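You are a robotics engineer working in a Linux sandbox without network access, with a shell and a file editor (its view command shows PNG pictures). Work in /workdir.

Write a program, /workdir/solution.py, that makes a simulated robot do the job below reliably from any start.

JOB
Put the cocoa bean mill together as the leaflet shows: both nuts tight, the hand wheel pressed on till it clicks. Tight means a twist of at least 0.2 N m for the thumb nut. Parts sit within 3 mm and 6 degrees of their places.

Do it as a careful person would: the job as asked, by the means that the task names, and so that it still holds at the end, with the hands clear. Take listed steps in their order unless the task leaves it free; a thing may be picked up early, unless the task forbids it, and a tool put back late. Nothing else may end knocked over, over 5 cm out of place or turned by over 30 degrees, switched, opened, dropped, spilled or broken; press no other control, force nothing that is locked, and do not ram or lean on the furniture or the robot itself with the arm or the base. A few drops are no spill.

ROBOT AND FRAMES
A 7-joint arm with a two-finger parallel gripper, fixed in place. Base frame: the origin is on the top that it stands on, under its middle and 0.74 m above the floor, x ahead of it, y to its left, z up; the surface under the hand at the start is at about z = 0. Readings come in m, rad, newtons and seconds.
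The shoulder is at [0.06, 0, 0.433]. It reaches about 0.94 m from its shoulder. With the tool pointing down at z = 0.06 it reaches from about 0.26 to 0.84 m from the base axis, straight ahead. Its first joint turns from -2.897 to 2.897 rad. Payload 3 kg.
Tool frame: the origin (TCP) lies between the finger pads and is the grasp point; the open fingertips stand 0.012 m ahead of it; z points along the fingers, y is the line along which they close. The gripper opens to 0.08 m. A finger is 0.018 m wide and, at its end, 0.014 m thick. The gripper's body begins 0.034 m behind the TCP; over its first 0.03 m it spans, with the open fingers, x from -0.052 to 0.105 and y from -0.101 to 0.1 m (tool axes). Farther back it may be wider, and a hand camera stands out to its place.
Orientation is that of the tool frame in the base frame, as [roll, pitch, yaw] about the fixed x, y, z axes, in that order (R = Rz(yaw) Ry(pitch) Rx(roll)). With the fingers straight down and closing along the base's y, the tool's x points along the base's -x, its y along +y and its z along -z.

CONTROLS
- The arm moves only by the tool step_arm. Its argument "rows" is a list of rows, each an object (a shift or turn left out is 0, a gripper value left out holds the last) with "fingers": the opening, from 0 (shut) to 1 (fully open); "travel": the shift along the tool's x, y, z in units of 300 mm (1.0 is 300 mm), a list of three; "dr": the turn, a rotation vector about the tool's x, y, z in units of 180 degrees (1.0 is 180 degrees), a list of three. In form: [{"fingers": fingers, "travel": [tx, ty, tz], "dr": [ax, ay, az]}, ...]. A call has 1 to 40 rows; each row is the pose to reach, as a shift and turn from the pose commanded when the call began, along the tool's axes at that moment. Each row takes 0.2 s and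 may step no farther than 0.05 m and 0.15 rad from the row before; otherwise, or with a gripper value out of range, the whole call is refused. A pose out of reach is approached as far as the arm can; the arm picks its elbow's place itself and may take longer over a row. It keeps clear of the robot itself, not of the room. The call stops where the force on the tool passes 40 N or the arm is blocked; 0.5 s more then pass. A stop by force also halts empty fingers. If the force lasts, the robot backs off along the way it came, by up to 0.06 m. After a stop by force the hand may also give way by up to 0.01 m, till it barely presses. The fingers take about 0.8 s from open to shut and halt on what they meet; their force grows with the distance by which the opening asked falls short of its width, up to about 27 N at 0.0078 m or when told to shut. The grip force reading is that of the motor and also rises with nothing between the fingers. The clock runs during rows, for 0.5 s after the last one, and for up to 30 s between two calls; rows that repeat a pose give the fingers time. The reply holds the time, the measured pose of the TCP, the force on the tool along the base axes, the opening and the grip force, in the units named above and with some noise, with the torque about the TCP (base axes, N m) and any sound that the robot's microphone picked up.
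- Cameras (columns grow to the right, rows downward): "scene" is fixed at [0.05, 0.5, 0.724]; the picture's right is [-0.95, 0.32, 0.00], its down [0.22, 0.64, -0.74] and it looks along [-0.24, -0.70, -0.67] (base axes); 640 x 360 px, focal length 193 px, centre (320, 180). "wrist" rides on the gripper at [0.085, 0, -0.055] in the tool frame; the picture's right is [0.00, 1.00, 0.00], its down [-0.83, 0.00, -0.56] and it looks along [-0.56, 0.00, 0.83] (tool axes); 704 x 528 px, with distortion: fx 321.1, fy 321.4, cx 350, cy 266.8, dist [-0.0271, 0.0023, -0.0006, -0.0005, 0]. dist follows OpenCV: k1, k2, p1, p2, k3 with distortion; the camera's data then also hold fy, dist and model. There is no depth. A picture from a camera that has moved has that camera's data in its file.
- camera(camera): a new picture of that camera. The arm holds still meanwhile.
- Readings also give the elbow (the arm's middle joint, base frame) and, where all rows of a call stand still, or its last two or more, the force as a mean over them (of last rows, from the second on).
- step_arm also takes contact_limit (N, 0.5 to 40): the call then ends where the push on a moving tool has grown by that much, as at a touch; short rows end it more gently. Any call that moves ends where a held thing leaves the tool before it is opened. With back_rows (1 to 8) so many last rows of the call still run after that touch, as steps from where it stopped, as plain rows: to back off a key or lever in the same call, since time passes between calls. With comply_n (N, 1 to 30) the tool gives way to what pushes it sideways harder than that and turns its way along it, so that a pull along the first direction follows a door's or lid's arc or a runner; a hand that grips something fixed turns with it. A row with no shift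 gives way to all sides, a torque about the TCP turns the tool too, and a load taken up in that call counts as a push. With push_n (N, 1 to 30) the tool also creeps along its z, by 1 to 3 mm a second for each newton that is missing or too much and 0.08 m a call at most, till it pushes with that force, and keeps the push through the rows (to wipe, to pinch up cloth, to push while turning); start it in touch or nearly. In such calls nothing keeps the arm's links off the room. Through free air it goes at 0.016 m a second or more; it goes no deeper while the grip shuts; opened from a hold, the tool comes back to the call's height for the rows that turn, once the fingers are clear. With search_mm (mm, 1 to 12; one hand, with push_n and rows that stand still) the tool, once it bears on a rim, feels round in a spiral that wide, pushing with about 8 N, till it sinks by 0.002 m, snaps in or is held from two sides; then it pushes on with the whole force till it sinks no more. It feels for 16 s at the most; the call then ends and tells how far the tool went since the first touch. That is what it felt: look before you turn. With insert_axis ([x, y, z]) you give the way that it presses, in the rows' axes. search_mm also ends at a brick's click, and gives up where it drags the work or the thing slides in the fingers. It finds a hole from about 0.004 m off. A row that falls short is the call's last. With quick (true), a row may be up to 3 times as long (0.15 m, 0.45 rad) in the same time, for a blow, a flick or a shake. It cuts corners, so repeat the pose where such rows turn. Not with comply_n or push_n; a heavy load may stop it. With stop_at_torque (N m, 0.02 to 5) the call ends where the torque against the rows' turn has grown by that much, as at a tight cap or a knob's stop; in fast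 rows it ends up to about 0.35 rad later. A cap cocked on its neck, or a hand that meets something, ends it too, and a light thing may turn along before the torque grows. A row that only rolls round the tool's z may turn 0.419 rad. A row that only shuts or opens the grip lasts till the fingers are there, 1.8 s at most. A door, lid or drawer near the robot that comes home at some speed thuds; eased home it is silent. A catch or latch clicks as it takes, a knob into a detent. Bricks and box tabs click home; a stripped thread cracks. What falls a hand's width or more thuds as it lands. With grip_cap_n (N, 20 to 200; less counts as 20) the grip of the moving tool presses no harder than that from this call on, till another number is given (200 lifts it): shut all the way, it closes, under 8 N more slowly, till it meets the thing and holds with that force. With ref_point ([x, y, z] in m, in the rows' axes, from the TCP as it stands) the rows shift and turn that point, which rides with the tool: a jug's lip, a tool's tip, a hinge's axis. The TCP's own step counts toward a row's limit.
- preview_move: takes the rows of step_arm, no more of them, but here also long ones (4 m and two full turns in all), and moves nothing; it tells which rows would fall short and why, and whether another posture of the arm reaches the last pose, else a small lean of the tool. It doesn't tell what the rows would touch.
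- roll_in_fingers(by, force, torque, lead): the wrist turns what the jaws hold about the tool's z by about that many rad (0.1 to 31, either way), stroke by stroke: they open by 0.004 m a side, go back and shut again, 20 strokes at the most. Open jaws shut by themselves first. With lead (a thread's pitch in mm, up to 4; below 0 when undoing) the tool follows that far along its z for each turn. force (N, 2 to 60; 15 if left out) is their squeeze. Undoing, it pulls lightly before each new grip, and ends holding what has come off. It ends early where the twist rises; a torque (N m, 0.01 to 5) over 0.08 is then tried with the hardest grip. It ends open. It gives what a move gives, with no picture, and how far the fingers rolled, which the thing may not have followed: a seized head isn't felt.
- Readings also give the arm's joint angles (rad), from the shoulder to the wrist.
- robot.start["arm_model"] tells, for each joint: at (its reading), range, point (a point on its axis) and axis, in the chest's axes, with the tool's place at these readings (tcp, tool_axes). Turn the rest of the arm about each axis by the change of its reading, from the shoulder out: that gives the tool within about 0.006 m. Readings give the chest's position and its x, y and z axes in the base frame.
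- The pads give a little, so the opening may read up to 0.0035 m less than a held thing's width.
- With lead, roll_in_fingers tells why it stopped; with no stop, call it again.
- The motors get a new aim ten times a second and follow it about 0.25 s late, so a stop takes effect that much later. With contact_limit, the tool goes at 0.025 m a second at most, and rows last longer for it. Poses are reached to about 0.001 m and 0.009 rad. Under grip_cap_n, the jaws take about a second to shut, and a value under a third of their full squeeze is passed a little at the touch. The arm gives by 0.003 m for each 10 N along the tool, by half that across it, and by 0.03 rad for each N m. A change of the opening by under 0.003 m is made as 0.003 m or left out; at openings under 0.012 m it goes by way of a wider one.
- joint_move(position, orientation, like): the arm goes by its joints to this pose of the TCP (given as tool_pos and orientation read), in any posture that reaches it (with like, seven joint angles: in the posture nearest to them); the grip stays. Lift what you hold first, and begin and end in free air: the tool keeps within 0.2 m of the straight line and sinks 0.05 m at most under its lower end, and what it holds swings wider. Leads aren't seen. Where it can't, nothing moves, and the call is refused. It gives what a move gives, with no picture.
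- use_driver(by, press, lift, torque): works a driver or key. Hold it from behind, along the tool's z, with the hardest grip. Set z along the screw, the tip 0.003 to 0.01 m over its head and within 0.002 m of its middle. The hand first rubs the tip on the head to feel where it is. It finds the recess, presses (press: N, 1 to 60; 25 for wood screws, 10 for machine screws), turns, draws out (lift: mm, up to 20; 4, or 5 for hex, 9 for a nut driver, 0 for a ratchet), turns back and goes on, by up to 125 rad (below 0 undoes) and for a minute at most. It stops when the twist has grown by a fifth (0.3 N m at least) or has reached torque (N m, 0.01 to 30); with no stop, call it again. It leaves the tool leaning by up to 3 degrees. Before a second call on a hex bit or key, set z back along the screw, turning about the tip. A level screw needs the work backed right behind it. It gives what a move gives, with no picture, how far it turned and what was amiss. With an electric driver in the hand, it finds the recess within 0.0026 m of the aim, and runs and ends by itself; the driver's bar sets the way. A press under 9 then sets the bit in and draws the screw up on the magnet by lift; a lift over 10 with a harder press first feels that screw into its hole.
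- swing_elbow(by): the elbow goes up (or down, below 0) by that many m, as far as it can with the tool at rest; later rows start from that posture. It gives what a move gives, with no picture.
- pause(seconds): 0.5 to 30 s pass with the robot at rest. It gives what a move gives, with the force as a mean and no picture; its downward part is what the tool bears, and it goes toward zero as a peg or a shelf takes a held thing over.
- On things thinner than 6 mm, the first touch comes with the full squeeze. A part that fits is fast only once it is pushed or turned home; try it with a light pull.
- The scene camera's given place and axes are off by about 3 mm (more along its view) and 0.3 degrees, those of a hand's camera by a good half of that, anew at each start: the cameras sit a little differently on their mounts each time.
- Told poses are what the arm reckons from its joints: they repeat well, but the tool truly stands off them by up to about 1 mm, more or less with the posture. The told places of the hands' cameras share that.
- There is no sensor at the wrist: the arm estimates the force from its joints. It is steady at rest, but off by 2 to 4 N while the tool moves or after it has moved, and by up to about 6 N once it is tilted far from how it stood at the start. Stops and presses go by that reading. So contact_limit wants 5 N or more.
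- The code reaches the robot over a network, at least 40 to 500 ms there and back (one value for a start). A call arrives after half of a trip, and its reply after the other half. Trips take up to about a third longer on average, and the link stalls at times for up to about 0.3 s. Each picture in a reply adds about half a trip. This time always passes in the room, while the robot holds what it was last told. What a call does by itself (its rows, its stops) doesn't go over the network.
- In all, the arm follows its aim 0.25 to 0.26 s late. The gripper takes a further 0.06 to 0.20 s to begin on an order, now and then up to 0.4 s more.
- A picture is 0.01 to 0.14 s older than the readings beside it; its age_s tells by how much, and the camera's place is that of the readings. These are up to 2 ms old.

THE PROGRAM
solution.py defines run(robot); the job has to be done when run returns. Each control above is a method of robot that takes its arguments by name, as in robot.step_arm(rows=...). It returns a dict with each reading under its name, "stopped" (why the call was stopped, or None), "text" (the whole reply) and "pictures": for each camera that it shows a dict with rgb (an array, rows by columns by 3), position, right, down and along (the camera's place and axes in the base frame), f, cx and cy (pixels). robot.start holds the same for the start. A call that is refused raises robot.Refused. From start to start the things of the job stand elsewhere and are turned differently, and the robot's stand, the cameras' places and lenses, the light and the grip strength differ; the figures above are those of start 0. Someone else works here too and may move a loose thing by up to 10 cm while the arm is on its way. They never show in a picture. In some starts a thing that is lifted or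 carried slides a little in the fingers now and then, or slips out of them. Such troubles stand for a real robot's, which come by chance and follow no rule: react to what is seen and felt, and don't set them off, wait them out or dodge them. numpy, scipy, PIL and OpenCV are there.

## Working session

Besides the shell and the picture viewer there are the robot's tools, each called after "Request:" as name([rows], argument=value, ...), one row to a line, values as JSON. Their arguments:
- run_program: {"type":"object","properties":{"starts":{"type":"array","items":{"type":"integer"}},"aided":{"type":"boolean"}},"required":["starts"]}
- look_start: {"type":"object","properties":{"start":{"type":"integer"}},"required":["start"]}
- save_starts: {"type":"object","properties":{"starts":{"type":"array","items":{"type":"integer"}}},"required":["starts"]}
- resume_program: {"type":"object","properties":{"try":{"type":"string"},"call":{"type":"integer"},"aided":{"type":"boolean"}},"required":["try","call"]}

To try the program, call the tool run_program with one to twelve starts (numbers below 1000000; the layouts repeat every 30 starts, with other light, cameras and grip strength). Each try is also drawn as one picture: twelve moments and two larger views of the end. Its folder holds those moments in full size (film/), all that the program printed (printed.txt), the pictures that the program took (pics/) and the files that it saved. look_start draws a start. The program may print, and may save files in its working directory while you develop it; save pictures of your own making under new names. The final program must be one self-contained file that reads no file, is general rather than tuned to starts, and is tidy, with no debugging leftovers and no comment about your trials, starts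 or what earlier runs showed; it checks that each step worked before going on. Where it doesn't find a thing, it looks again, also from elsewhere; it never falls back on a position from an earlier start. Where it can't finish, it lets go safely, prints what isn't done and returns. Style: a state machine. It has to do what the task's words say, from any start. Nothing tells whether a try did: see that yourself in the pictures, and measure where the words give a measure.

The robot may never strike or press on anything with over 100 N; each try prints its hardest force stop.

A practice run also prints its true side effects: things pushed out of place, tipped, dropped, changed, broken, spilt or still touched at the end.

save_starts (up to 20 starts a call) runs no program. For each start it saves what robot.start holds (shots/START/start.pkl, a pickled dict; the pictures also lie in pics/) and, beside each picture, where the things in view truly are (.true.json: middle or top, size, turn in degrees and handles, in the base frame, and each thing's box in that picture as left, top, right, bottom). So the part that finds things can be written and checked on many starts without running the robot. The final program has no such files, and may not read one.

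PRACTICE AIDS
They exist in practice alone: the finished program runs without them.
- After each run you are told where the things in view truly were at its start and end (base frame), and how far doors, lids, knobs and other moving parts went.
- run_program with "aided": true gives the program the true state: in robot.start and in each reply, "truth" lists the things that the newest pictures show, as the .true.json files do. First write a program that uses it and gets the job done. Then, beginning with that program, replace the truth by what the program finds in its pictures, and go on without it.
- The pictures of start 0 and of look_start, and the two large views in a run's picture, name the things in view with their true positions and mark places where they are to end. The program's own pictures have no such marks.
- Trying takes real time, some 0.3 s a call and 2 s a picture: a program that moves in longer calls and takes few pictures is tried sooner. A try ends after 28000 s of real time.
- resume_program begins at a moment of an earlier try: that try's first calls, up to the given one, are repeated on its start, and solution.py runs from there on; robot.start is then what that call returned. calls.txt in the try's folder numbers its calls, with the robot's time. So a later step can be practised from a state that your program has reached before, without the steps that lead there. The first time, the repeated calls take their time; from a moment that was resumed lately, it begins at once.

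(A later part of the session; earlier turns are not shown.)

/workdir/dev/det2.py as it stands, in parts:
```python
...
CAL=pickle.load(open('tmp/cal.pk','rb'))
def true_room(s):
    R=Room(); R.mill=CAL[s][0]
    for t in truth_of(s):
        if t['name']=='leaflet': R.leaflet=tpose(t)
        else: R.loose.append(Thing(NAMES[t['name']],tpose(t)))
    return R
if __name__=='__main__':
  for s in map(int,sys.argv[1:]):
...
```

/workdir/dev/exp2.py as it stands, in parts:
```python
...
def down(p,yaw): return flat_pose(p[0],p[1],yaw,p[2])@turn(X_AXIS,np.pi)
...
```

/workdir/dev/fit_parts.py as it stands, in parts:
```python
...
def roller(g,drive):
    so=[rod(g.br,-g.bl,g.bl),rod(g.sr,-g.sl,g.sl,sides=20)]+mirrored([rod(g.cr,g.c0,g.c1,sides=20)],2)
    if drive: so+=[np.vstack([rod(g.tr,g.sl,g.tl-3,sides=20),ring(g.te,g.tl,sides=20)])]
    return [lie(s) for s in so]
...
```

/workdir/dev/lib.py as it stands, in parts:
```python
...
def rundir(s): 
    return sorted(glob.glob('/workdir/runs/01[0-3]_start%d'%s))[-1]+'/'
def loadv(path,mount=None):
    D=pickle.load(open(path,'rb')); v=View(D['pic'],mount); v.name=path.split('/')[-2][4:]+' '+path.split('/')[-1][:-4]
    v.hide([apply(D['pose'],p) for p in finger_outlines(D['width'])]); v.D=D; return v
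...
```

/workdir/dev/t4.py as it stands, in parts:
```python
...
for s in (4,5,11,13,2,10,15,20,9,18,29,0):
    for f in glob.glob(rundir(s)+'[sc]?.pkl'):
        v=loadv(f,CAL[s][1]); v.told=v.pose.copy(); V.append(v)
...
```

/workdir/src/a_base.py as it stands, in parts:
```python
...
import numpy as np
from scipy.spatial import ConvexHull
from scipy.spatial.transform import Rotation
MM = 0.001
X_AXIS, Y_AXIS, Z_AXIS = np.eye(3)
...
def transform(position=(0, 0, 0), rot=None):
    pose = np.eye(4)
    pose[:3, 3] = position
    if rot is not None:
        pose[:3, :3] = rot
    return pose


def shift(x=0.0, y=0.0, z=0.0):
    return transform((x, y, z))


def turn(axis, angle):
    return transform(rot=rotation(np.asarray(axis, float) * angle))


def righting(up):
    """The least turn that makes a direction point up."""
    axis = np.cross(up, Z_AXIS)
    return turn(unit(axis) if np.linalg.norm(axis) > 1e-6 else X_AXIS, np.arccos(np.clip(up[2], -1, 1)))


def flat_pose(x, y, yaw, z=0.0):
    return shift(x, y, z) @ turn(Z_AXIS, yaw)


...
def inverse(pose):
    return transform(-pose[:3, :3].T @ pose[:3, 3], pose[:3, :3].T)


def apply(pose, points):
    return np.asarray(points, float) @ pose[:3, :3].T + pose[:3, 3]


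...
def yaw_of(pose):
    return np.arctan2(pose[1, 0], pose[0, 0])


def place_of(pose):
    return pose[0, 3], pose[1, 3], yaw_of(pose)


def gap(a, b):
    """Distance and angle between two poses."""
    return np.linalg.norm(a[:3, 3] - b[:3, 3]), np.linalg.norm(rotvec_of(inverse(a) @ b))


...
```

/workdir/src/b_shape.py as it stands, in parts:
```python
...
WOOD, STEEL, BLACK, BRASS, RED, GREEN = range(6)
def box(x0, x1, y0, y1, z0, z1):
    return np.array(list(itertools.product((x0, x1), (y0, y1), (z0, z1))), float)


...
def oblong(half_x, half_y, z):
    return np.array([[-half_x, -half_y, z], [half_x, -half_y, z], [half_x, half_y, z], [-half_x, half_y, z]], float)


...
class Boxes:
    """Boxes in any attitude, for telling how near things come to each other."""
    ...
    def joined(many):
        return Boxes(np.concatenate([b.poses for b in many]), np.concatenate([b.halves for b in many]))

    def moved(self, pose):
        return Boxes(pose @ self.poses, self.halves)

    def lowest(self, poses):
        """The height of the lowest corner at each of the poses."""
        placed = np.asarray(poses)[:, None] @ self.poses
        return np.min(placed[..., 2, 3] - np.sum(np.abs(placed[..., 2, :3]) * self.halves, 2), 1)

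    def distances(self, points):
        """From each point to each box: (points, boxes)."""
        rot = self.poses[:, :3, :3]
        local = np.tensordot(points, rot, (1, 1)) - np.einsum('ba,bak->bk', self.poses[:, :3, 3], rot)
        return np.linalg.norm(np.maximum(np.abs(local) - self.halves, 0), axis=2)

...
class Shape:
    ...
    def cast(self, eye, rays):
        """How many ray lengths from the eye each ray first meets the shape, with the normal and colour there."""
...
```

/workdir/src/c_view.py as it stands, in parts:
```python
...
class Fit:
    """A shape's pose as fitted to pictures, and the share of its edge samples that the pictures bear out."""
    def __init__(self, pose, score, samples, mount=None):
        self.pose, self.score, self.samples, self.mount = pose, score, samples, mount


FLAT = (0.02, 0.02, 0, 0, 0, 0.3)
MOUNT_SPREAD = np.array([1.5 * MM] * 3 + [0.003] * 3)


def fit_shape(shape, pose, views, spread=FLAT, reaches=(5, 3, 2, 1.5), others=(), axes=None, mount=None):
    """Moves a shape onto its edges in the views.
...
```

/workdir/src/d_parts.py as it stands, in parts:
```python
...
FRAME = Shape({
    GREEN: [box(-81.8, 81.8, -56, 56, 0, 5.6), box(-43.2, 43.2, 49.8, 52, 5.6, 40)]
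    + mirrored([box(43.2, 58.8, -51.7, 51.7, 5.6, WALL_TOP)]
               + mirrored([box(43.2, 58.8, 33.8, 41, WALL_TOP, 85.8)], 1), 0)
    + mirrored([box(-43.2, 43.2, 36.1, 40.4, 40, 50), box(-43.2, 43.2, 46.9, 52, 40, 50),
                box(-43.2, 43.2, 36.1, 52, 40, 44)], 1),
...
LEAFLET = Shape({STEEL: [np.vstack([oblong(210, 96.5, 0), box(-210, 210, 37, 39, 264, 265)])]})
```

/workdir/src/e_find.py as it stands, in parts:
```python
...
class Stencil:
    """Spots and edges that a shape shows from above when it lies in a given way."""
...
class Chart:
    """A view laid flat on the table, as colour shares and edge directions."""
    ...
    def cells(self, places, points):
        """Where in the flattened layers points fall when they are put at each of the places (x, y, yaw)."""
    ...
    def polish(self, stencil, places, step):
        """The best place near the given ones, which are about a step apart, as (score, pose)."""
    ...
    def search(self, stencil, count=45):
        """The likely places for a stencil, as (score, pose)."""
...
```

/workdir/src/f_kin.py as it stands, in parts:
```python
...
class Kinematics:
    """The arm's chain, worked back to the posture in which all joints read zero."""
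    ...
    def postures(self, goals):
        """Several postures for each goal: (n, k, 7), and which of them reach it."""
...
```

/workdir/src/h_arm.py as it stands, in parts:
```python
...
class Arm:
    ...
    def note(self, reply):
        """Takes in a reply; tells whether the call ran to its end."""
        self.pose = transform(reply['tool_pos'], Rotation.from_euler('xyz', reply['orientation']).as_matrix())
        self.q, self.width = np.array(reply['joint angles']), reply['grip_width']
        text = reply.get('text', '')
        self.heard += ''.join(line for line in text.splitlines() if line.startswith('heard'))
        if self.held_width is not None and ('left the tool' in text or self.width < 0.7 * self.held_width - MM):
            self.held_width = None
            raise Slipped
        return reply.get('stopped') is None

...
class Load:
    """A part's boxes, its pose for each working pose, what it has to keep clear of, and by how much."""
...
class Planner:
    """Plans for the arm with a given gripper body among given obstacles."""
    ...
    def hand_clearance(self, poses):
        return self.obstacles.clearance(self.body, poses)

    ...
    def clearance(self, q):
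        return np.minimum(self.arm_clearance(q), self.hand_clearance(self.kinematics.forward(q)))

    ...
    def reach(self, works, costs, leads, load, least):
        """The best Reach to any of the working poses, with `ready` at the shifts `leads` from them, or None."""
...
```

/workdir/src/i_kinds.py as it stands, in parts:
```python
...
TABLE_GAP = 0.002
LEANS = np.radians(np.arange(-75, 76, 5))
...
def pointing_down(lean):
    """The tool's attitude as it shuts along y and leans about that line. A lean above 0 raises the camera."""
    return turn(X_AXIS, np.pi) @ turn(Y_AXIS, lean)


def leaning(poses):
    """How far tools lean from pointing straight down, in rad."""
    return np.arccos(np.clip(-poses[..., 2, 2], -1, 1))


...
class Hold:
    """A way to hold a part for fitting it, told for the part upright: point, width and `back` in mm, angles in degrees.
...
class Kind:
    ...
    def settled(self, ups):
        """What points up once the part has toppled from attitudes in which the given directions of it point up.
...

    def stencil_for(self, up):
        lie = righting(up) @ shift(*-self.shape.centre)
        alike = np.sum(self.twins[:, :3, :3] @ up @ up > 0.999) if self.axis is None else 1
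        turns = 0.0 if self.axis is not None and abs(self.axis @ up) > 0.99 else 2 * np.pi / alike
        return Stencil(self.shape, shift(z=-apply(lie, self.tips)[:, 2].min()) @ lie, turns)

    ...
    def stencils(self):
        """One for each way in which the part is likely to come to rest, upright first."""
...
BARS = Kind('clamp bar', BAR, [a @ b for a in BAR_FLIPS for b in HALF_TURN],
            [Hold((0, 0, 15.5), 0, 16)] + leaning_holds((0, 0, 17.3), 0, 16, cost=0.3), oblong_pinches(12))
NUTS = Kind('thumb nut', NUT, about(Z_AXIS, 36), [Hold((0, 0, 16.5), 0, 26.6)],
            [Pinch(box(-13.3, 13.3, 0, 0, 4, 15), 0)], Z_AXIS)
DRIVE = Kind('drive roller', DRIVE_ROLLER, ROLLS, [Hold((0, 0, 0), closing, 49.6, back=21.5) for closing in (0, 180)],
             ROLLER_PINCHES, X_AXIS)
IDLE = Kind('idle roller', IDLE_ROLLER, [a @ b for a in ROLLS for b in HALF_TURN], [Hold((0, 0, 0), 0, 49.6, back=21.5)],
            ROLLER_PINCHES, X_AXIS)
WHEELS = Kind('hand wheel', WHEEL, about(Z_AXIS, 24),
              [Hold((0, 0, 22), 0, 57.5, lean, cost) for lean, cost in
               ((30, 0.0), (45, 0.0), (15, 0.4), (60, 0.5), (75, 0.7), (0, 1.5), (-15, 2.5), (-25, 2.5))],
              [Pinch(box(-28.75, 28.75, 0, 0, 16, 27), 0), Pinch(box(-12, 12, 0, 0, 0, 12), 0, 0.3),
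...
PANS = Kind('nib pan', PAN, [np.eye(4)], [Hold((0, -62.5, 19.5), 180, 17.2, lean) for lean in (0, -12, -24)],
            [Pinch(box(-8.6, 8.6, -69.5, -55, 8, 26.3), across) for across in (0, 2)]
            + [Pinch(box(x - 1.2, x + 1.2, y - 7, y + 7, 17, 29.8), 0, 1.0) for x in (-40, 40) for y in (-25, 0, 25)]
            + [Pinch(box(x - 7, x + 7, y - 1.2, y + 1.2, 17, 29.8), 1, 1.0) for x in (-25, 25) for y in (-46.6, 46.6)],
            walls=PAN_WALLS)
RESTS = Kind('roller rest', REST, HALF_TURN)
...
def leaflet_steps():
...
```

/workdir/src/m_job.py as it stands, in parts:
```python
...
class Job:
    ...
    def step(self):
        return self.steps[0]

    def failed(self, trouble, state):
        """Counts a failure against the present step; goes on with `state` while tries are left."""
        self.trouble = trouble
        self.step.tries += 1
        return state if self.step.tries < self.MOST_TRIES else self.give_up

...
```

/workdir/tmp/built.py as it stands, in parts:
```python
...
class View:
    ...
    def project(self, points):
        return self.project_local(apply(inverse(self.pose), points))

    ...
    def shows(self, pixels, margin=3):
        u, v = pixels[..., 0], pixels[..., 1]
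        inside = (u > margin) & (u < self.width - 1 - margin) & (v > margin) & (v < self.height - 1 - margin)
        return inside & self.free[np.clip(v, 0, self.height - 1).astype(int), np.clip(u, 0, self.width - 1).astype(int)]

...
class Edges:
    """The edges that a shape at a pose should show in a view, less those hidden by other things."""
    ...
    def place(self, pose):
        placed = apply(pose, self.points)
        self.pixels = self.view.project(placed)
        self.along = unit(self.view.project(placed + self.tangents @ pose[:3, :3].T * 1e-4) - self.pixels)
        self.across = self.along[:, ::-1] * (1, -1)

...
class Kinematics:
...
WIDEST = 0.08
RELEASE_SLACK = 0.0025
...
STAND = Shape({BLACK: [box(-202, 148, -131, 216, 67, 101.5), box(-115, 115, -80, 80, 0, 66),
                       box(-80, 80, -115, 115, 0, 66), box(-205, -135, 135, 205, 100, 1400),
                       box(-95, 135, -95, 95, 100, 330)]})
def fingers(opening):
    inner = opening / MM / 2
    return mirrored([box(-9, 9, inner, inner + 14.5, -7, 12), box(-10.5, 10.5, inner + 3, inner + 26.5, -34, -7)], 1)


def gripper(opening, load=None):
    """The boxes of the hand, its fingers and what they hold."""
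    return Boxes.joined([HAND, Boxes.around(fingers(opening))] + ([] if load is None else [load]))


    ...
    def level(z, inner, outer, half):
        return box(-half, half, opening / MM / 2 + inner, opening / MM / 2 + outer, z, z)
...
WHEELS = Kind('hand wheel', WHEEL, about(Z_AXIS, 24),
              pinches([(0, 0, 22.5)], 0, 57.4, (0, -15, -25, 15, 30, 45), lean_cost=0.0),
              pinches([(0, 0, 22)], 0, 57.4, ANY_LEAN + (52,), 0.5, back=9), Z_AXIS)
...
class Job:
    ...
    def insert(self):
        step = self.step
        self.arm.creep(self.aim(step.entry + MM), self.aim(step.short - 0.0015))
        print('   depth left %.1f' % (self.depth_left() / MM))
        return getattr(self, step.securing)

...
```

View /workdir/runs/020_start46/film.png

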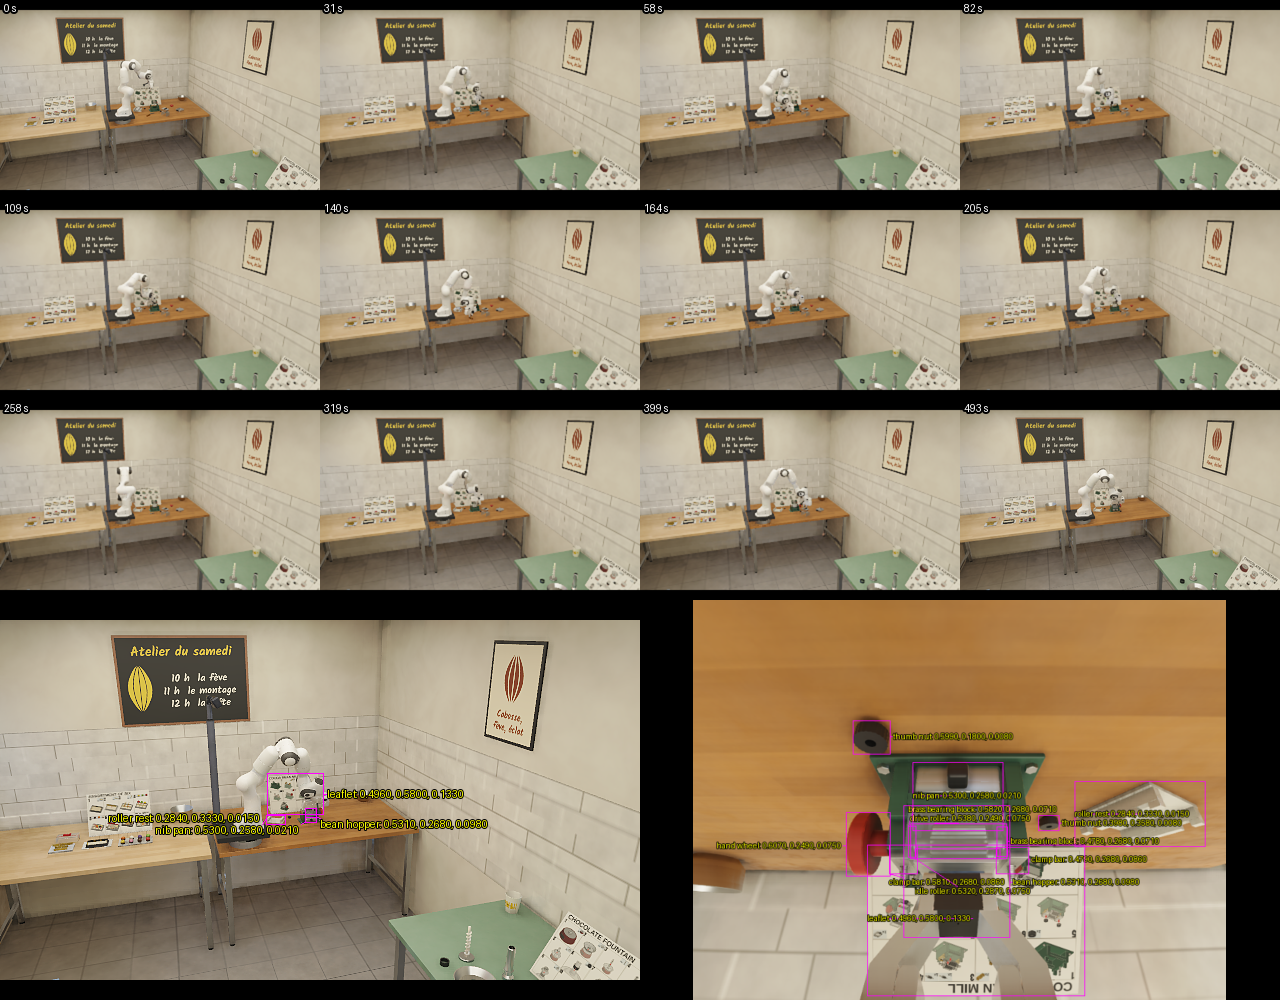

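```bash
cd /workdir && cat > src/j_room.py <<'EOF'


# --------------------------------------------------------------------------
# What is known of the table
# --------------------------------------------------------------------------

def slab(top):
    return Boxes.around([box(-3000, 3000, -3000, 3000, -300, top / MM)])


# The hand keeps off the table's far corner and the walls round it (the mill's axes).
OUT_OF_BOUNDS = Boxes.around([box(470, 725, 240, 440, 0, 120), box(-2000, 2000, 440, 900, 0, 2000),
                              box(725, 1200, -2000, 2000, 0, 2000)])
LEAFLET_BOXES = Boxes.joined([
    Boxes.around([box(-213, 213, 0, 80, 0, 300)]).moved(shift(y=-0.0985) @ turn(X_AXIS, -0.47)),
    Boxes.around([box(-213, 213, 15, 100, 0, 268), box(-213, 213, -30, 15, 0, 120)])])

# The room that the hand needs to bring the wheel and the pan to the mill.
LANES = Boxes.around([box(60, 240, -70, 40, 0, 100), box(-40, 40, -200, -50, 0, 100)])

# The slots of the roller rest, in its axes.
REST_SLOTS = [turn(Z_AXIS, yaw) @ shift(0, y, 0.027) for yaw in (0, np.pi) for y in (-0.033, 0.033)]


class Thing:
    def __init__(self, kind, pose):
        self.kind, self.pose = kind, pose

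    @property
    def middle(self):
        return apply(self.pose, self.kind.shape.centre)


class Room:
    """The mill's frame, the leaflet, the parts that are on the mill, the things that lie loose, and bare table."""

    def __init__(self):
        self.mill = self.leaflet = None
        self.fitted, self.loose = [], []
        self.bare = np.zeros((0, 3))

    def of_kind(self, kind):
        return [thing for thing in self.loose if thing.kind is kind]

    def mill_solids(self):
        return [(FRAME, self.mill)] + [(t.kind.shape, t.pose) for t in self.fitted]

    def solids(self, without=None):
        """All that can hide things in a picture, as (shape, pose)."""
        return (self.mill_solids() + [(t.kind.shape, t.pose) for t in self.loose if t is not without]
                + [(STAND, np.eye(4))] + [(LEAFLET, self.leaflet)] * (self.leaflet is not None))

    def hides(self, point, eyes):
        """For each eye, whether something stands between it and the point."""
        return np.any([shape.cast(apply(inverse(pose), point), (eyes - point) @ pose[:3, :3])[0] < 1
                       for shape, pose in self.solids()], 0)

    def obstacles(self, without=(), level=0.0, mill=True):
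        """What the arm has to keep clear of, with all below a level. An unseen leaflet could be anywhere."""
        if self.leaflet is None:
            return Boxes.joined([STAND.boxes, slab(LEAFLET.high[2])])
        things = [thing for thing in self.loose + self.fitted * mill if thing not in without]
        return Boxes.joined([STAND.boxes, OUT_OF_BOUNDS.moved(self.mill), LEAFLET_BOXES.moved(self.leaflet), slab(level)]
                            + [FRAME.boxes.moved(self.mill)] * mill + [t.kind.shape.boxes.moved(t.pose) for t in things])


class Finder:
    """Finds things in a set of pictures. `known` is what else is there, as (shape, pose)."""

    LEAFLET_FOOT = shift(y=0.0965)

    def __init__(self, views):
        self.views, self.charts = views, [Chart(view) for view in views]

    def matches(self, kind, stencil, known, count):
        """Things where a stencil matches, each with its score, the best first."""
        found = [match for chart in self.charts for match in chart.without(known).search(stencil, count)]
        return [(score, Thing(kind, pose)) for score, pose in sorted(found, key=lambda match: -match[0])]

    def upright(self, kind, known, count=1, least=0.72):
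        """Up to `count` poses of upright things of a kind, the best first."""
        poses = []
        for score, thing in self.matches(kind, kind.stencils[0], known, 45):
            fresh = all(gap(thing.pose, other)[0] > 0.018 for other in poses)
            if score > least and fresh and len(poses) < count:
                fit = fit_shape(kind.shape, thing.pose, self.views, reaches=(3, 2, 2), others=known)
                if fit.score > 0.3:
                    poses.append(fit.pose)
        return poses

    def leads(self, kind, known):
        """Points at which a thing of a kind may be lying in one way or another, the likeliest first."""
        found = [match for stencil in kind.stencils for match in self.matches(kind, stencil, known, 12)]
        points = []
        for score, thing in sorted(found, key=lambda match: -match[0]):
            if score > 0.62 and all(np.linalg.norm(thing.middle - point) > kind.shape.radius for point in points):
                points.append(thing.middle)
        return points

    def identify(self, kind, near, known):
        """The pose of a thing near a point, by the way of lying that close pictures bear out best; or None."""
        fits = []
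        for stencil in kind.stencils:
            things = [thing for _, thing in self.matches(kind, stencil, known, 12)
                      if np.linalg.norm(thing.middle - near) < kind.shape.radius + 0.02]
            for thing, quarter in itertools.product(things[:2], range(int(np.ceil(stencil.turns / 1.58)) or 1)):
                axes = shift(*thing.middle)
                seed = axes @ turn(Z_AXIS, quarter * np.pi / 2) @ inverse(axes) @ thing.pose
                fits.append(fit_shape(kind.shape, seed, self.views, FLAT, (7, 4, 2.5, 1.5), known, axes))
        best = max(fits, key=Fit.evidence, default=None)
        return best.pose if best is not None and best.score > 0.4 else None

    def bare_table(self, mill):
        """Points round the mill at which the pictures show nothing but wood."""
        points = apply(mill, list(itertools.product(np.arange(-0.5, 0.51, 0.02), np.arange(-0.3, 0.15, 0.02), [0])))
        wood = [cv2.blur(chart.layers[..., WOOD], (41, 41)).take(chart.cells(np.zeros((1, 3)), points)[0] // 8)
                for chart in self.charts]
        return points[np.max(wood, 0) > 0.88]

    def leaflet(self, mill):
        """The leaflet, which faces one of the mill's long sides, or None."""
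        stencil = Stencil(LEAFLET, self.LEAFLET_FOOT, keep=lambda points: points[:, 1] < 0.03)
        grid = itertools.product((0, np.pi), np.arange(-0.2, 0.2, 0.02), np.arange(0.13, 0.31, 0.012),
                                 np.arange(-0.3, 0.3, 0.05))
        poses = [mill @ turn(Z_AXIS, side) @ flat_pose(x, y, yaw) for side, x, y, yaw in grid]
        places = np.array([place_of(pose) for pose in poses])
        known = [(FRAME, mill), (STAND, np.eye(4))]
        score, pose = max((chart.without(known).polish(stencil, places, 0.02) for chart in self.charts),
                          key=lambda match: match[0])
        return pose if score > 0.7 else None

    def roller_on_rest(self, kind, rest, known):
        """A roller in one of the rest's slots, or None. Its brass tip tells the drive roller."""
        slots = [rest @ slot for slot in REST_SLOTS]
        slots = [slot for slot in slots if all(gap(slot, pose)[0] > 0.02 for _, pose in known)]
        tip = np.c_[np.linspace(0.064, 0.074, 6), np.zeros(6), np.full(6, 0.002)]
        brass = [max(chart.layers.take(chart.cells(np.array([place_of(slot)]), tip + (0, 0, slot[2, 3])) + BRASS).mean()
                     for chart in self.charts) for slot in slots]
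        if kind is DRIVE:
            slots = [slots[np.argmax(brass)]] if max(brass, default=0) > 0.2 else []
        fits = [fit_shape(kind.shape, slot, self.views, (0.002, 0.001, 0, 0, 0, 0.01), (3, 2, 2), known, axes=slot)
                for slot in slots]
        best = max(fits, key=lambda fit: fit.score, default=None)
        return best.pose if best is not None and best.score > 0.35 else None
EOF
python3 - <<'EOF'
import re
p='/workdir/src/c_view.py'; s=open(p).read()
s=s.replace("""        self.pose, self.score, self.samples, self.mount = pose, score, samples, mount
""","""        self.pose, self.score, self.samples, self.mount = pose, score, samples, mount

    def evidence(self):
        \"\"\"How many more samples the pictures bear out than they would by chance.\"\"\"
        return self.samples * (self.score - 0.35)
""")
open(p,'w').write(s)
p='/workdir/src/i_kinds.py'; s=open(p).read()
s=s.replace("""    def stencil_for(self, up):""","""    def at_rest(self, pose):
        \"\"\"The pose in which the part ends on the table when it is let go at a pose.\"\"\"
        lie = righting(pose[:3, :3] @ self.settled(pose[2, :3])) @ transform(rot=pose[:3, :3]) @ shift(*-self.shape.centre)
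        return shift(*apply(pose, self.shape.centre)[:2], -apply(lie, self.tips)[:, 2].min()) @ lie

    def stencil_for(self, up):""")
open(p,'w').write(s)
EOF
cat > src/k_plan.py <<'EOF'


# --------------------------------------------------------------------------
# Choosing how to take a part and where to bring it
# --------------------------------------------------------------------------

PARKING_SLACK = 0.004
LEANING_TOOLS = np.array([pointing_down(lean) for lean in LEANS])


def releases(kind, helds, width):
    """For each way of holding a part and each of LEANS: the tool's height for setting it down, and the cost.

    A part that does not end upright costs most; it also costs to let it topple or fall the last bit.
    """
    parts = LEANING_TOOLS @ helds[:, None]
    ups = parts[..., 2, :3]
    part_depth = -np.min(ups @ kind.tips.T, -1) - parts[..., 2, 3]
    hand_depth = TABLE_GAP - gripper(width + 2 * PARKING_SLACK).lowest(LEANING_TOOLS)
    drop, ends = np.maximum(0, hand_depth - part_depth), kind.settled(ups)
    tilt, fall = kind.tilt(ends), np.arccos(np.clip(np.sum(ends * ups, -1), -1, 1))
    lie = maximum_filter1d(np.where(tilt < 0.1, 0, 4 + 2 * tilt), 5, mode='nearest')
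    return part_depth + drop, np.where(drop < 0.015, lie + 150 * drop + fall + 0.6 * np.abs(LEANS), np.inf)


class Plan:
    """A thing to move: the Reach for taking it, how the fingers then hold it, and the Reach for putting it down."""

    def __init__(self, thing, grasps, take):
        self.thing, self.take, self.put, self.to_mill = thing, take, None, False
        self.held, self.width, self.opening = grasps.helds[take.index], grasps.width, grasps.opening


class Chooser:
    """Weighs the grasps of a part by how well the arm gets to them, on the table and at the mill."""

    HOVER = 0.03
    NO_TABLE = -1.0

    def __init__(self, arm, room):
        self.arm, self.room = arm, room
        self.spoilt = []

    def misgivings(self, works):
        """What it costs to try working poses that are like ones that have failed."""
        return sum(3.0 * (np.linalg.norm((works - pose)[:, :3] * (0.02, 0.02, 0.02, 1), axis=(1, 2)) < 0.008)
                   for pose in self.spoilt)

    def taking(self, thing, groups, without=()):
        """The best Plan for taking a thing by any of the groups of grasps, from above or along the fingers; or None."""
        without, boxes, best = [thing, *without], thing.kind.shape.boxes, None
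        obstacles, around = self.room.obstacles(without), self.room.obstacles(without, self.NO_TABLE)
        least = min(around.clearance(boxes, thing.pose[None])[0] - MM, 2 * MM)
        for grasps in groups:
            planner = Planner(self.arm, gripper(grasps.opening), obstacles)
            load = Load(boxes, np.broadcast_to(thing.pose, grasps.works.shape), around, least)
            for leads, extra in ((Z_AXIS, 0.0), (-grasps.works[:, :3, 2], 1.0)):
                costs = grasps.costs + extra + self.misgivings(grasps.works)
                costs[costs > (np.inf if best is None else best.take.cost - 0.5)] = np.inf
                take = planner.reach(grasps.works, costs, self.HOVER * leads, load, 1.5 * MM)
                if take is not None and (best is None or take.cost < best.take.cost):
                    best = Plan(thing, grasps, take)
        return best

    def fitting(self, step, thing, hold, without=()):
        """The best Reach for fitting a part in a hold, or None."""
        room, without = self.room, [thing, *without]
        way = room.mill[:3, :3] @ step.way
        parts = shift(*(step.short * way)) @ room.mill @ step.aim @ step.kind.twins
        works = parts @ hold.tool
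        costs = np.where(leaning(works) < 1.65, 0.6 * leaning(works), np.inf) + self.misgivings(works)
        load = Load(step.kind.shape.boxes, parts, room.obstacles(without, self.NO_TABLE, False), MM)
        planner = Planner(self.arm, gripper(hold.width + 2 * RELEASE_SLACK), room.obstacles(without))
        return planner.reach(works, costs, (step.entry - step.short + 0.012) * way, load, 0.3 * MM)

    def pushing(self, step, thing):
        """The best Reach for pushing a part home by its near end with an edge of the shut fingers, or None."""
        end = self.room.mill @ step.seat @ shift(0, step.kind.shape.low[1], 0.017)
        works, costs = [], []
        for tilt, quarter in itertools.product(np.radians(np.arange(15, 76, 5)), range(4)):
            tool = turn(X_AXIS, tilt) @ turn(Z_AXIS, quarter * np.pi / 2) @ pointing_down(0)
            tips = apply(tool, oblong(9, 13, 12) * MM)
            works.append(end @ shift(*-tips[np.argsort(tips[:, 1])[2:]].mean(0)) @ tool)
            costs.append(abs(tilt - 0.4) + (quarter % 2 == 0))
        works, obstacles = np.array(works), self.room.obstacles([thing])
        lead = (step.short + 0.02) * self.room.mill[:3, :3] @ step.way
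        load = Load(Boxes.around(fingers(0)), works, obstacles, MM)
        return Planner(self.arm, gripper(0), obstacles).reach(works, np.array(costs), lead, load, 0.3 * MM)

    def free_spots(self, thing, count=5):
        """Places on bare table, at an easy reach and well away from all else, each with its cost."""
        spots, around = self.room.bare, self.room.obstacles([thing], self.NO_TABLE)
        room = Boxes.joined([around, LANES.moved(self.room.mill)]).distances(spots + 0.06 * Z_AXIS).min(1)
        cost = (25 * np.maximum(0, 0.14 - room) + 30 * (np.linalg.norm(spots, axis=1) - 0.52) ** 2
                + 2 * np.linalg.norm(spots - thing.middle, axis=1))
        cost[around.distances(spots).min(1) < thing.kind.shape.radius + 0.015] = np.inf
        for _ in range(count):
            if np.isfinite(cost).any():
                spot = spots[cost.argmin()]
                yield spot, cost.min()
                cost[np.linalg.norm(spots - spot, axis=1) < 0.07] = np.inf

    def parking(self, thing, held, width):
        """The best Reach for setting a held part down: if it can be, upright and where a hold gets at it; or None."""
        kind, works, costs = thing.kind, [], []
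        (heights,), (prices,) = releases(kind, held[None], width)
        for (spot, cost), yaw, i in itertools.product(self.free_spots(thing), np.arange(16) * np.pi / 8,
                                                      np.flatnonzero(prices < prices.min() + 2)):
            tool = flat_pose(0, 0, yaw, heights[i]) @ LEANING_TOOLS[i]
            works.append(shift(*(spot - apply(tool @ held, kind.shape.centre))[:2]) @ tool)
            costs.append(cost + 2 * prices[i])
        works, costs = np.reshape(works, (-1, 4, 4)), np.array(costs)
        planner = Planner(self.arm, gripper(min(WIDEST, width + 2 * PARKING_SLACK)), self.room.obstacles([thing]))
        load = Load(kind.shape.boxes, works @ held, self.room.obstacles([thing], self.NO_TABLE), 0.005)
        for _ in range(10):
            put = planner.reach(works, costs, self.HOVER * Z_AXIS, load, MM)
            if put is None:
                return None
            after = Thing(kind, kind.at_rest(put.work @ held))
            if kind.tilt(after.pose[2, :3]) > 0.1 or self.taking(after, kind.holds[0].grasps(kind, after.pose), [thing]):
                return put
            costs[np.abs(works[:, :3, 1] - put.work[:3, 1]).max(1) < 0.01] = np.inf
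        return None

    @staticmethod
    def pinches(thing):
        """The groups of grasps for moving a thing, with the cost of setting it down again added."""
        for pinch in thing.kind.pinches:
            for grasps in pinch.grasps(thing.kind, thing.pose):
                helds, index = np.unique(np.round(grasps.helds, 4) + 0.0, axis=0, return_inverse=True)
                grasps.costs = grasps.costs + 2 * releases(thing.kind, helds, grasps.width)[1].min(1)[index.ravel()]
                yield grasps

    def moving(self, thing):
        """The best Plan for bringing a thing to a better place on the table or nearer to upright, or None."""
        plan = self.taking(thing, self.pinches(thing))
        if plan is not None:
            plan.put = self.parking(thing, plan.held, plan.width)
        return None if plan is None or plan.put is None else plan

    def seat_is_free(self, step, thing, without=()):
        return any(self.fitting(step, thing, hold, without) is not None for hold in step.kind.holds)

    def direct(self, step):
        """The best Plan for taking a step's part straight to its seat, or None."""
        best, best_cost = None, np.inf
        for hold, thing in itertools.product(step.kind.holds, self.room.of_kind(step.kind)):
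            plan = self.taking(thing, hold.grasps(thing.kind, thing.pose)) if hold.cost + 0.5 < best_cost else None
            if plan is not None and plan.take.cost < best_cost:
                plan.put, plan.to_mill = self.fitting(step, thing, hold), True
                if plan.put is not None and plan.take.cost + plan.put.cost < best_cost:
                    best, best_cost = plan, plan.take.cost + plan.put.cost
        return best

    def detour(self, step):
        """The best Plan for taking a step's part to a better place, or None."""
        plans = [self.moving(thing) for thing in self.room.of_kind(step.kind) if self.seat_is_free(step, thing)]
        return min(filter(None, plans), key=lambda plan: plan.take.cost, default=None)

    def clearing(self, step):
        """A Plan for taking away a part that keeps the hand from a step's part or from its seat, or None."""
        for thing in self.room.of_kind(step.kind):
            groups = list(self.pinches(thing))

            def is_free(without):
                return self.seat_is_free(step, thing, without) and any(self.taking(thing, [g], without) for g in groups)

            blocking = [t for t in self.room.loose if t is not thing and t.kind not in (RESTS, DRIVE, IDLE)]
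            blocking.sort(key=lambda t: -t.kind.shape.radius)
            if is_free(blocking):
                for other in list(blocking):
                    if is_free([t for t in blocking if t is not other]):
                        blocking.remove(other)
                plan = next(filter(None, map(self.moving, blocking)), None)
                if plan is not None:
                    return plan
        return None
EOF
sed -i 's/^from scipy.spatial import ConvexHull/from scipy.ndimage import maximum_filter1d\nfrom scipy.spatial import ConvexHull/' src/a_base.py
mv src/m_job.py old/m_job_020.py
cat > dev/plan1.py <<'EOF'
from det2 import *
class FakeArm:
    def __init__(s,start):
        s.kinematics=Kinematics(start); s.q=np.array(start['joint angles'])
ST=pickle.load(open(glob.glob('/workdir/shots/*/start.pkl')[0],'rb'))
def full_room(s):
    R=true_room(s); f='tmp/bare%d.pk'%s
    if not os.path.exists(f): pickle.dump(Finder([loadv(f,CAL[s][1]) for f in sorted(glob.glob(rundir(s)+'s?.pkl'))]).bare_table(R.mill),open(f,'wb'))
    R.bare=pickle.load(open(f,'rb')); return R
def short(n): return n.replace('bearing ','').replace('clamp ','').replace('thumb ','').replace('left ','L').replace('right ','R').replace('hand ','').replace('bean ','').replace('nib ','')
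def do_step(C,R,st,out,most=6):
    for tries in range(most):
        c=C.direct(st) or C.detour(st) or C.clearing(st)
        if c is None:
            th=R.of_kind(st.kind)[0]; out.append('%s:NONE(seat %d at %s r%.2f)'%(short(st.name),C.seat_is_free(st,th),np.round(apply(inverse(R.mill),th.pose[:3,3])[:2]*1000).astype(int),np.hypot(*th.pose[:2,3]))); break
        th=c.thing
        if c.to_mill:
            if c.take.cost+c.put.cost>6: out.append('%s!%.1f+%.1f'%(short(st.name),c.take.cost,c.put.cost))
            if st.kind is PANS and C.pushing(st,th) is None: out.append('NOPUSH')
            break
        th.pose=th.kind.at_rest(c.put.work@c.held)
        out.append(('' if th.kind is st.kind else short(st.name)+'<')+short(th.kind.name)+'*%.1f(w%.0f l%.0f>%.0f t%.0f)'%(c.take.cost,c.width*1000,np.degrees(leaning(c.take.work)),np.degrees(leaning(c.put.work)),np.degrees(th.kind.tilt(th.pose[2,:3]))))
    else: out.append('LOOP'); th=R.of_kind(st.kind)[0]
    R.loose.remove(th); th.pose=R.mill@st.seat; R.fitted.append(th)
if __name__=='__main__':
  for s in map(int,sys.argv[1:]):
    R=full_room(s); arm=FakeArm(ST); C=Chooser(arm,R); out=[]; t0=time.time()
    for st in leaflet_steps(): do_step(C,R,st,out)
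    print(s,'%.0fs'%(time.time()-t0),' '.join(out),flush=True)
EOF
export OMP_NUM_THREADS=1 OPENBLAS_NUM_THREADS=1
(timeout 560 python3 dev/plan1.py 0 1 2 3 4 5 6 7 8 9 10 11 12 13 14 > tmp/p1.txt 2>&1 &) ; sleep 2; timeout 560 python3 dev/plan1.py 15 16 17 18 19 20 21 22 23 24 25 26 27 28 29 > tmp/p2.txt 2>&1; cat tmp/p1.txt tmp/p2.txt
```

```text
0 10s block*2.3(w66 l0>0 t0) bar*2.1(w66 l0>0 t0) pan*1.3(w17 l5>5 t0)
1 9s block*3.3(w66 l15>0 t0) pan*1.1(w2 l0>0 t0)
2 8s bar*4.9(w66 l20>0 t0) pan*1.0(w2 l0>0 t0)
3 8s block*3.0(w16 l0>5 t0) pan*1.5(w2 l0>0 t0)
4 12s block*2.2(w66 l0>0 t0) block*2.7(w16 l0>5 t0) Rnut:NONE(seat 1 at [ 156 -107] r0.27)
5 17s bar*2.0(w66 l0>0 t0) nut*3.1(w27 l15>0 t0) nut*5.1(w27 l50>30 t0) wheel<hopper*0.1(w12 l0>0 t0)
6 6s bar*2.0(w66 l0>0 t0) nut*2.9(w27 l10>0 t0)
7 22s bar*2.0(w66 l0>0 t0) Rnut<hopper*0.1(w12 l0>0 t0) pan*1.2(w2 l0>0 t0)
8 12s hopper*2.6(w67 l15>15 t0) pan*1.5(w2 l5>5 t0)
9 6s block*2.8(w16 l0>5 t0) bar*2.4(w66 l0>0 t0)
10 19s bar*3.3(w16 l0>10 t0) nut*5.5(w27 l40>10 t0) wheel*1.1(w58 l0>0 t0) wheel*0.0(w58 l0>0 t0) wheel*0.0(w58 l0>0 t0) wheel*0.0(w58 l0>0 t0) wheel*0.0(w58 l0>0 t0) wheel*0.0(w58 l0>0 t0) LOOP pan:NONE(seat 0 at [423  63] r0.36)
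11 13s Rbar:NONE(seat 1 at [-261  186] r0.27) wheel*3.0(w58 l25>15 t0) hopper*3.6(w12 l40>40 t0)
12 5s bar*3.3(w16 l0>10 t0)
13 8s Rnut:NONE(seat 1 at [ 139 -114] r0.28)
14 8s block*5.3(w16 l20>15 t0) pan*1.5(w2 l0>0 t0)
15 8s block*4.7(w66 l25>0 t0) bar*2.4(w66 l5>0 t0) nut*6.0(w27 l50>30 t0)
16 7s block*1.9(w66 l0>0 t0) nut*2.8(w27 l15>0 t0)
17 6s nut*3.5(w27 l20>0 t0) pan*0.8(w17 l0>0 t0)
18 14s wheel*0.1(w58 l0>0 t0) wheel*0.1(w58 l0>0 t0) wheel*0.1(w58 l0>0 t0) wheel*0.1(w58 l0>0 t0) wheel*0.1(w58 l0>0 t0) wheel*0.1(w58 l0>0 t0) LOOP pan*1.1(w2 l0>0 t0)
19 20s block*2.2(w66 l0>0 t0) block*2.6(w66 l5>5 t0) bar*2.3(w66 l0>0 t0) wheel*0.1(w58 l0>0 t0) wheel*0.1(w58 l0>0 t0) wheel*0.1(w58 l0>0 t0) wheel*0.1(w58 l0>0 t0) wheel*0.1(w58 l0>0 t0) wheel*0.1(w58 l0>0 t0) LOOP
20 9s bar*3.5(w66 l15>0 t0) pan*2.3(w2 l5>5 t0)
21 9s block*2.4(w16 l0>5 t0) block*2.5(w66 l0>0 t0)
22 14s block*4.0(w16 l5>10 t0) hopper*2.5(w67 l10>10 t0) pan*1.3(w2 l0>0 t0)
23 11s block*7.6(w66 l40>15 t0) hopper*3.4(w67 l0>0 t0)
24 8s block*2.9(w66 l0>0 t0) pan*1.5(w2 l0>0 t0)
25 11s block*4.0(w16 l0>5 t0) bar*2.4(w66 l5>0 t0) nut*3.0(w27 l5>0 t0)
26 8s block*1.9(w66 l0>0 t0) bar*2.0(w66 l0>0 t0) pan*2.9(w2 l20>20 t0)
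27 9s block*5.2(w16 l25>15 t0) pan*1.3(w17 l5>5 t0)
28 17s block*2.0(w66 l0>0 t0) bar*5.0(w16 l25>10 t0) nut*2.6(w27 l5>0 t0) hopper*2.0(w67 l5>5 t0) pan*1.2(w2 l0>0 t0)
29 16s wheel*0.2(w58 l0>0 t0) wheel*0.2(w58 l0>0 t0) wheel*0.2(w58 l0>0 t0) wheel*0.2(w58 l0>0 t0) wheel*0.2(w58 l0>0 t0) wheel*0.2(w58 l0>0 t0) LOOP hopper*3.2(w67 l20>20 t0)
```

```bash
cd /workdir && export OMP_NUM_THREADS=1 OPENBLAS_NUM_THREADS=1 && cat dev/plot.py && python3 dev/plot.py 4 13 11 10 && cat > tmp/t.py <<'EOF'
import sys; sys.path.insert(0,'dev')
from plan1 import *
for s in (10,18,19,29):
    R=full_room(s); arm=FakeArm(ST); C=Chooser(arm,R); steps=leaflet_steps()
    for st in steps[:8]:
        th=R.of_kind(st.kind)[0]; R.loose.remove(th); th.pose=R.mill@st.seat; R.fitted.append(th)
    st=steps[8]; th=R.of_kind(WHEELS)[0]
    print(s,'mill',R.mill[:3,3],np.degrees(yaw_of(R.mill)))
    for h in WHEELS.holds:
        f=C.fitting(st,th,h); t=C.taking(th,h.grasps(WHEELS,th.pose))
        print('  lean %.0f'%np.degrees(np.arctan2(-h.held[0,2],-h.held[2,2])),'fit',f and round(f.cost,1),'take',t and round(t.take.cost,1))
EOF
python3 tmp/t.py
```

```text
from plan1 import *
def plot(R,title='',extra=(),sc=0.42,W=520,H=340):
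    im=np.full((H,W,3),255,np.uint8); back=inverse(R.mill)
    def px(P): P=apply(back,P); return np.round(np.c_[W/2+P[:,0]*1000*sc,H/2-10-P[:,1]*1000*sc]).astype(np.int32)
    def boxes(B,col,fill=True):
        for T,h in zip(B.poses,B.halves):
            c=cv2.convexHull(px(apply(T,box(-h[0],h[0],-h[1],h[1],-h[2],h[2]))))
            cv2.fillConvexPoly(im,c,col) if fill else cv2.polylines(im,[c],True,col,1)
    boxes(OUT_OF_BOUNDS.moved(R.mill),(200,200,255),False); boxes(LEAFLET_BOXES.moved(R.leaflet),(0,160,255),False); boxes(STAND.boxes,(90,90,90),False)
    boxes(FRAME.boxes.moved(R.mill),(0,120,0))
    COL={BLOCKS:(0,190,220),BARS:(160,100,100),NUTS:(0,0,0),WHEELS:(0,0,255),HOPPERS:(255,0,200),PANS:(255,150,0),RESTS:(200,200,200),DRIVE:(90,90,90),IDLE:(130,130,130)}
    for t in sorted(R.loose+R.fitted,key=lambda t:t.kind is not RESTS): boxes(t.kind.shape.boxes.moved(t.pose),COL[t.kind])
    for r in (0.3,0.84): cv2.polylines(im,[px(ring(r,0,0.06,0,64))],True,(180,220,180),1)
    for B in extra: boxes(B,(255,0,0),False)
    cv2.putText(im,title,(3,14),0,0.5,(0,0,0),1); im[-1]=0; im[:,-1]=0
    return im
if __name__=='__main__':
    grid([plot(true_room(int(s)),s) for s in sys.argv[1:]],3)
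10 mill [0.38   0.0019 0.    ] -134.8642399098127
  lean -30 fit None take 1.1
  lean -45 fit None take 1.2
  lean -15 fit None take 1.5
  lean -60 fit None take None
  lean -75 fit 4.0 take None
  lean -0 fit None take 2.6
  lean 15 fit None take 3.7
  lean 25 fit None take 4.1
18 mill [ 0.5299 -0.0317  0.    ] -0.22069648038913972
  lean -30 fit None take 0.9
  lean -45 fit None take 1.2
  lean -15 fit None take 0.8
  lean -60 fit 0.8 take None
  lean -75 fit 0.9 take None
  lean -0 fit None take 1.6
  lean 15 fit None take 2.9
  lean 25 fit None take 3.5
19 mill [ 0.4941 -0.1857  0.    ] -45.12476992890393
  lean -30 fit None take 1.0
  lean -45 fit None take 1.3
  lean -15 fit None take 0.8
  lean -60 fit 0.7 take None
  lean -75 fit 0.7 take None
  lean -0 fit None take 1.6
  lean 15 fit None take 2.9
  lean 25 fit None take 3.4
29 mill [ 0.2673 -0.4803  0.    ] -90.01733992132542
  lean -30 fit None take 1.0
  lean -45 fit None take 1.4
  lean -15 fit None take 0.9
  lean -60 fit 0.8 take None
  lean -75 fit 0.6 take None
  lean -0 fit None take 1.7
  lean 15 fit None take 3.0
  lean 25 fit None take 3.4
```

View /workdir/tmp/a.png

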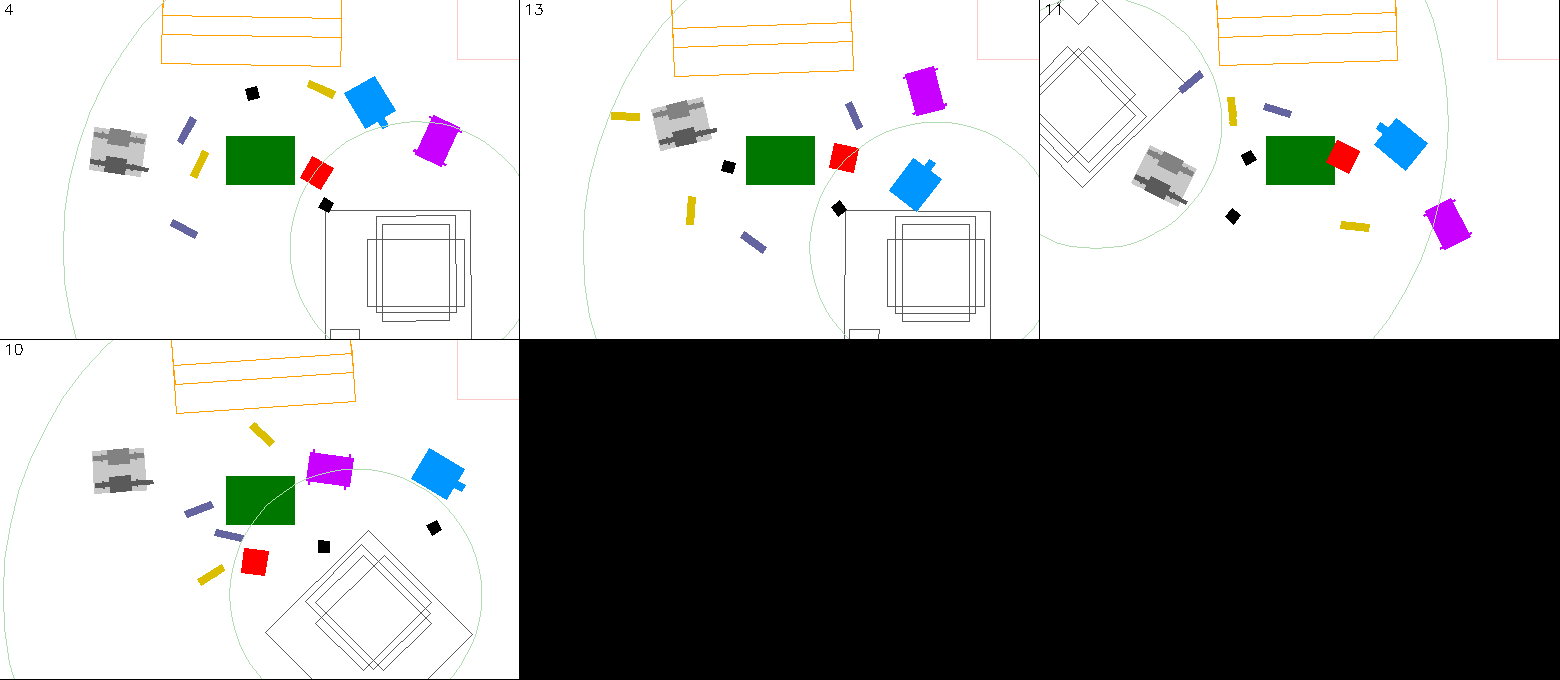

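```bash
cd /workdir && export OMP_NUM_THREADS=1 OPENBLAS_NUM_THREADS=1 && python3 - <<'EOF'
p='/workdir/src/i_kinds.py'; s=open(p).read()
s=s.replace("""              [Hold((0, 0, 22), 0, 57.5, lean, cost) for lean, cost in
               ((30, 0.0), (45, 0.0), (15, 0.4), (60, 0.5), (75, 0.7), (0, 1.5), (-15, 2.5), (-25, 2.5))],""",
"""              [Hold((0, 0, 22), 0, 57.5, lean, cost) for lean, cost in ((30, 0), (45, 0), (15, 0.4), (0, 1.5), (-20, 2.5))]
              + [Hold((0, 0, 25), 0, 57.5, 53, 0.3, back=3), Hold((0, 0, 28.7), 0, 57.5, 60, 0.6, back=5.5)],""")
open(p,'w').write(s)
EOF
cat > tmp/t.py <<'EOF'
import sys; sys.path.insert(0,'dev')
from plan1 import *
for s,n,kind in ((4,7,NUTS),(13,7,NUTS),(11,5,BARS)):
    R=full_room(s); arm=FakeArm(ST); C=Chooser(arm,R); steps=leaflet_steps()
    for st in steps[:n]:
        th=max(R.of_kind(st.kind),key=lambda t:np.hypot(*t.pose[:2,3])); R.loose.remove(th); th.pose=R.mill@st.seat; R.fitted.append(th)
    th=R.of_kind(kind)[0]; print(s,'part at',th.pose[:3,3],np.degrees(yaw_of(th.pose)))
    R.loose=[th]
    for g in C.pinches(th):
        P=Planner(arm,gripper(g.opening),R.obstacles([th]))
        room=P.hand_clearance(g.works); ok=room>-0.003
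        if not ok.any(): print('  w%.0f o%.0f n%d best room %.1f'%(g.width*1e3,g.opening*1e3,len(room),room.max()*1e3)); continue
        idx=np.flatnonzero(ok); idx=idx[np.argsort(-room[idx])][:400]
        q,reached=arm.kinematics.postures(g.works[idx]); _,cost=P.postures(g.works[idx])
        print('  w%.0f o%.0f n%d room>-3: %d, >1.5: %d, best %.1f; reached %d, armclear %d'%(g.width*1e3,g.opening*1e3,len(room),ok.sum(),(room>0.0015).sum(),room.max()*1e3,reached.any(1).sum(),np.isfinite(cost).sum()))
        for i in np.flatnonzero(np.isfinite(cost))[:4]:
            W=g.works[idx[i]]; print('      room %.1f z-axis %s x-axis %s tcp %s cost %.1f'%(room[idx[i]]*1e3,W[:3,2].round(2),W[:3,0].round(2),((W[:3,3]-th.pose[:3,3])*1e3).round(0),cost[i]), q[i][reached[i]][0].round(2))
EOF
python3 tmp/t.py
```

```text
4 part at [0.161 0.214 0.   ] -29.999999999999996
  w27 o39 n5436 best room -3.4
  w27 o33 n5436 best room -3.4
13 part at [0.154 0.231 0.   ] -50.0
  w27 o39 n5436 room>-3: 3, >1.5: 0, best -2.5; reached 3, armclear 0
  w27 o33 n5436 room>-3: 3, >1.5: 0, best -2.5; reached 3, armclear 0
11 part at [0.152 0.228 0.   ] -5.0
  w16 o28 n260 best room -11.7
  w16 o22 n260 best room -11.7
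  w16 o33 n260 best room -14.0
  w16 o27 n242 best room -14.0
  w16 o33 n260 best room -10.1
  w16 o27 n242 best room -10.1
  w16 o41 n252 best room -14.2
  w16 o35 n80 best room -16.7
  w16 o41 n252 best room -18.0
  w16 o35 n80 best room -18.7
  w66 o78 n262 best room -5.0
  w66 o72 n262 best room -5.0
  w66 o79 n262 best room -11.7
  w66 o79 n262 best room -10.0
  w16 o28 n518 best room -10.4
  w16 o22 n518 best room -10.4
  w16 o33 n518 best room -10.4
  w16 o27 n500 best room -10.4
  w16 o33 n518 best room -3.7
  w16 o27 n500 best room -3.7
  w16 o41 n516 best room -6.1
  w16 o35 n342 best room -6.1
  w16 o41 n516 best room -5.9
  w16 o35 n342 best room -5.9
```

```bash
cd /workdir && export OMP_NUM_THREADS=1 OPENBLAS_NUM_THREADS=1 && cat > tmp/t.py <<'EOF'
import sys; sys.path.insert(0,'dev')
from plan1 import *
ims=[]
for s in (4,13,11,2):
    V=[loadv(f,CAL[s][1]) for f in sorted(glob.glob(rundir(s)+'[sc]?.pkl'))]
    P=np.array([0.148,0.216,0.09])
    V=[v for v in V if v.shows(v.project(P),30)]
    V.sort(key=lambda v:np.linalg.norm(v.eye-P))
    for v in V[:2]:
        c=v.project(P); h=90; size=450; sc=size/(2*h)
        M=np.array([[sc,0,size/2-sc*c[0]],[0,sc,size/2-sc*c[1]]])
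        im=cv2.warpAffine((255*(v.rgb[...,::-1]/255.)**0.6).astype(np.uint8),M,(size,size),flags=cv2.INTER_CUBIC)
        e=Edges(STAND,np.eye(4),v,step=3); e.place(np.eye(4))
        for p in e.pixels@M[:,:2].T+M[:,2]: cv2.circle(im,(int(p[0]*16),int(p[1]*16)),12,(255,0,255),-1,cv2.LINE_AA,4)
        cv2.putText(im,v.name,(3,14),0,0.5,(0,255,255),1); ims.append(im)
grid(ims,4)
EOF
python3 tmp/t.py
```

```text
(no output)
```

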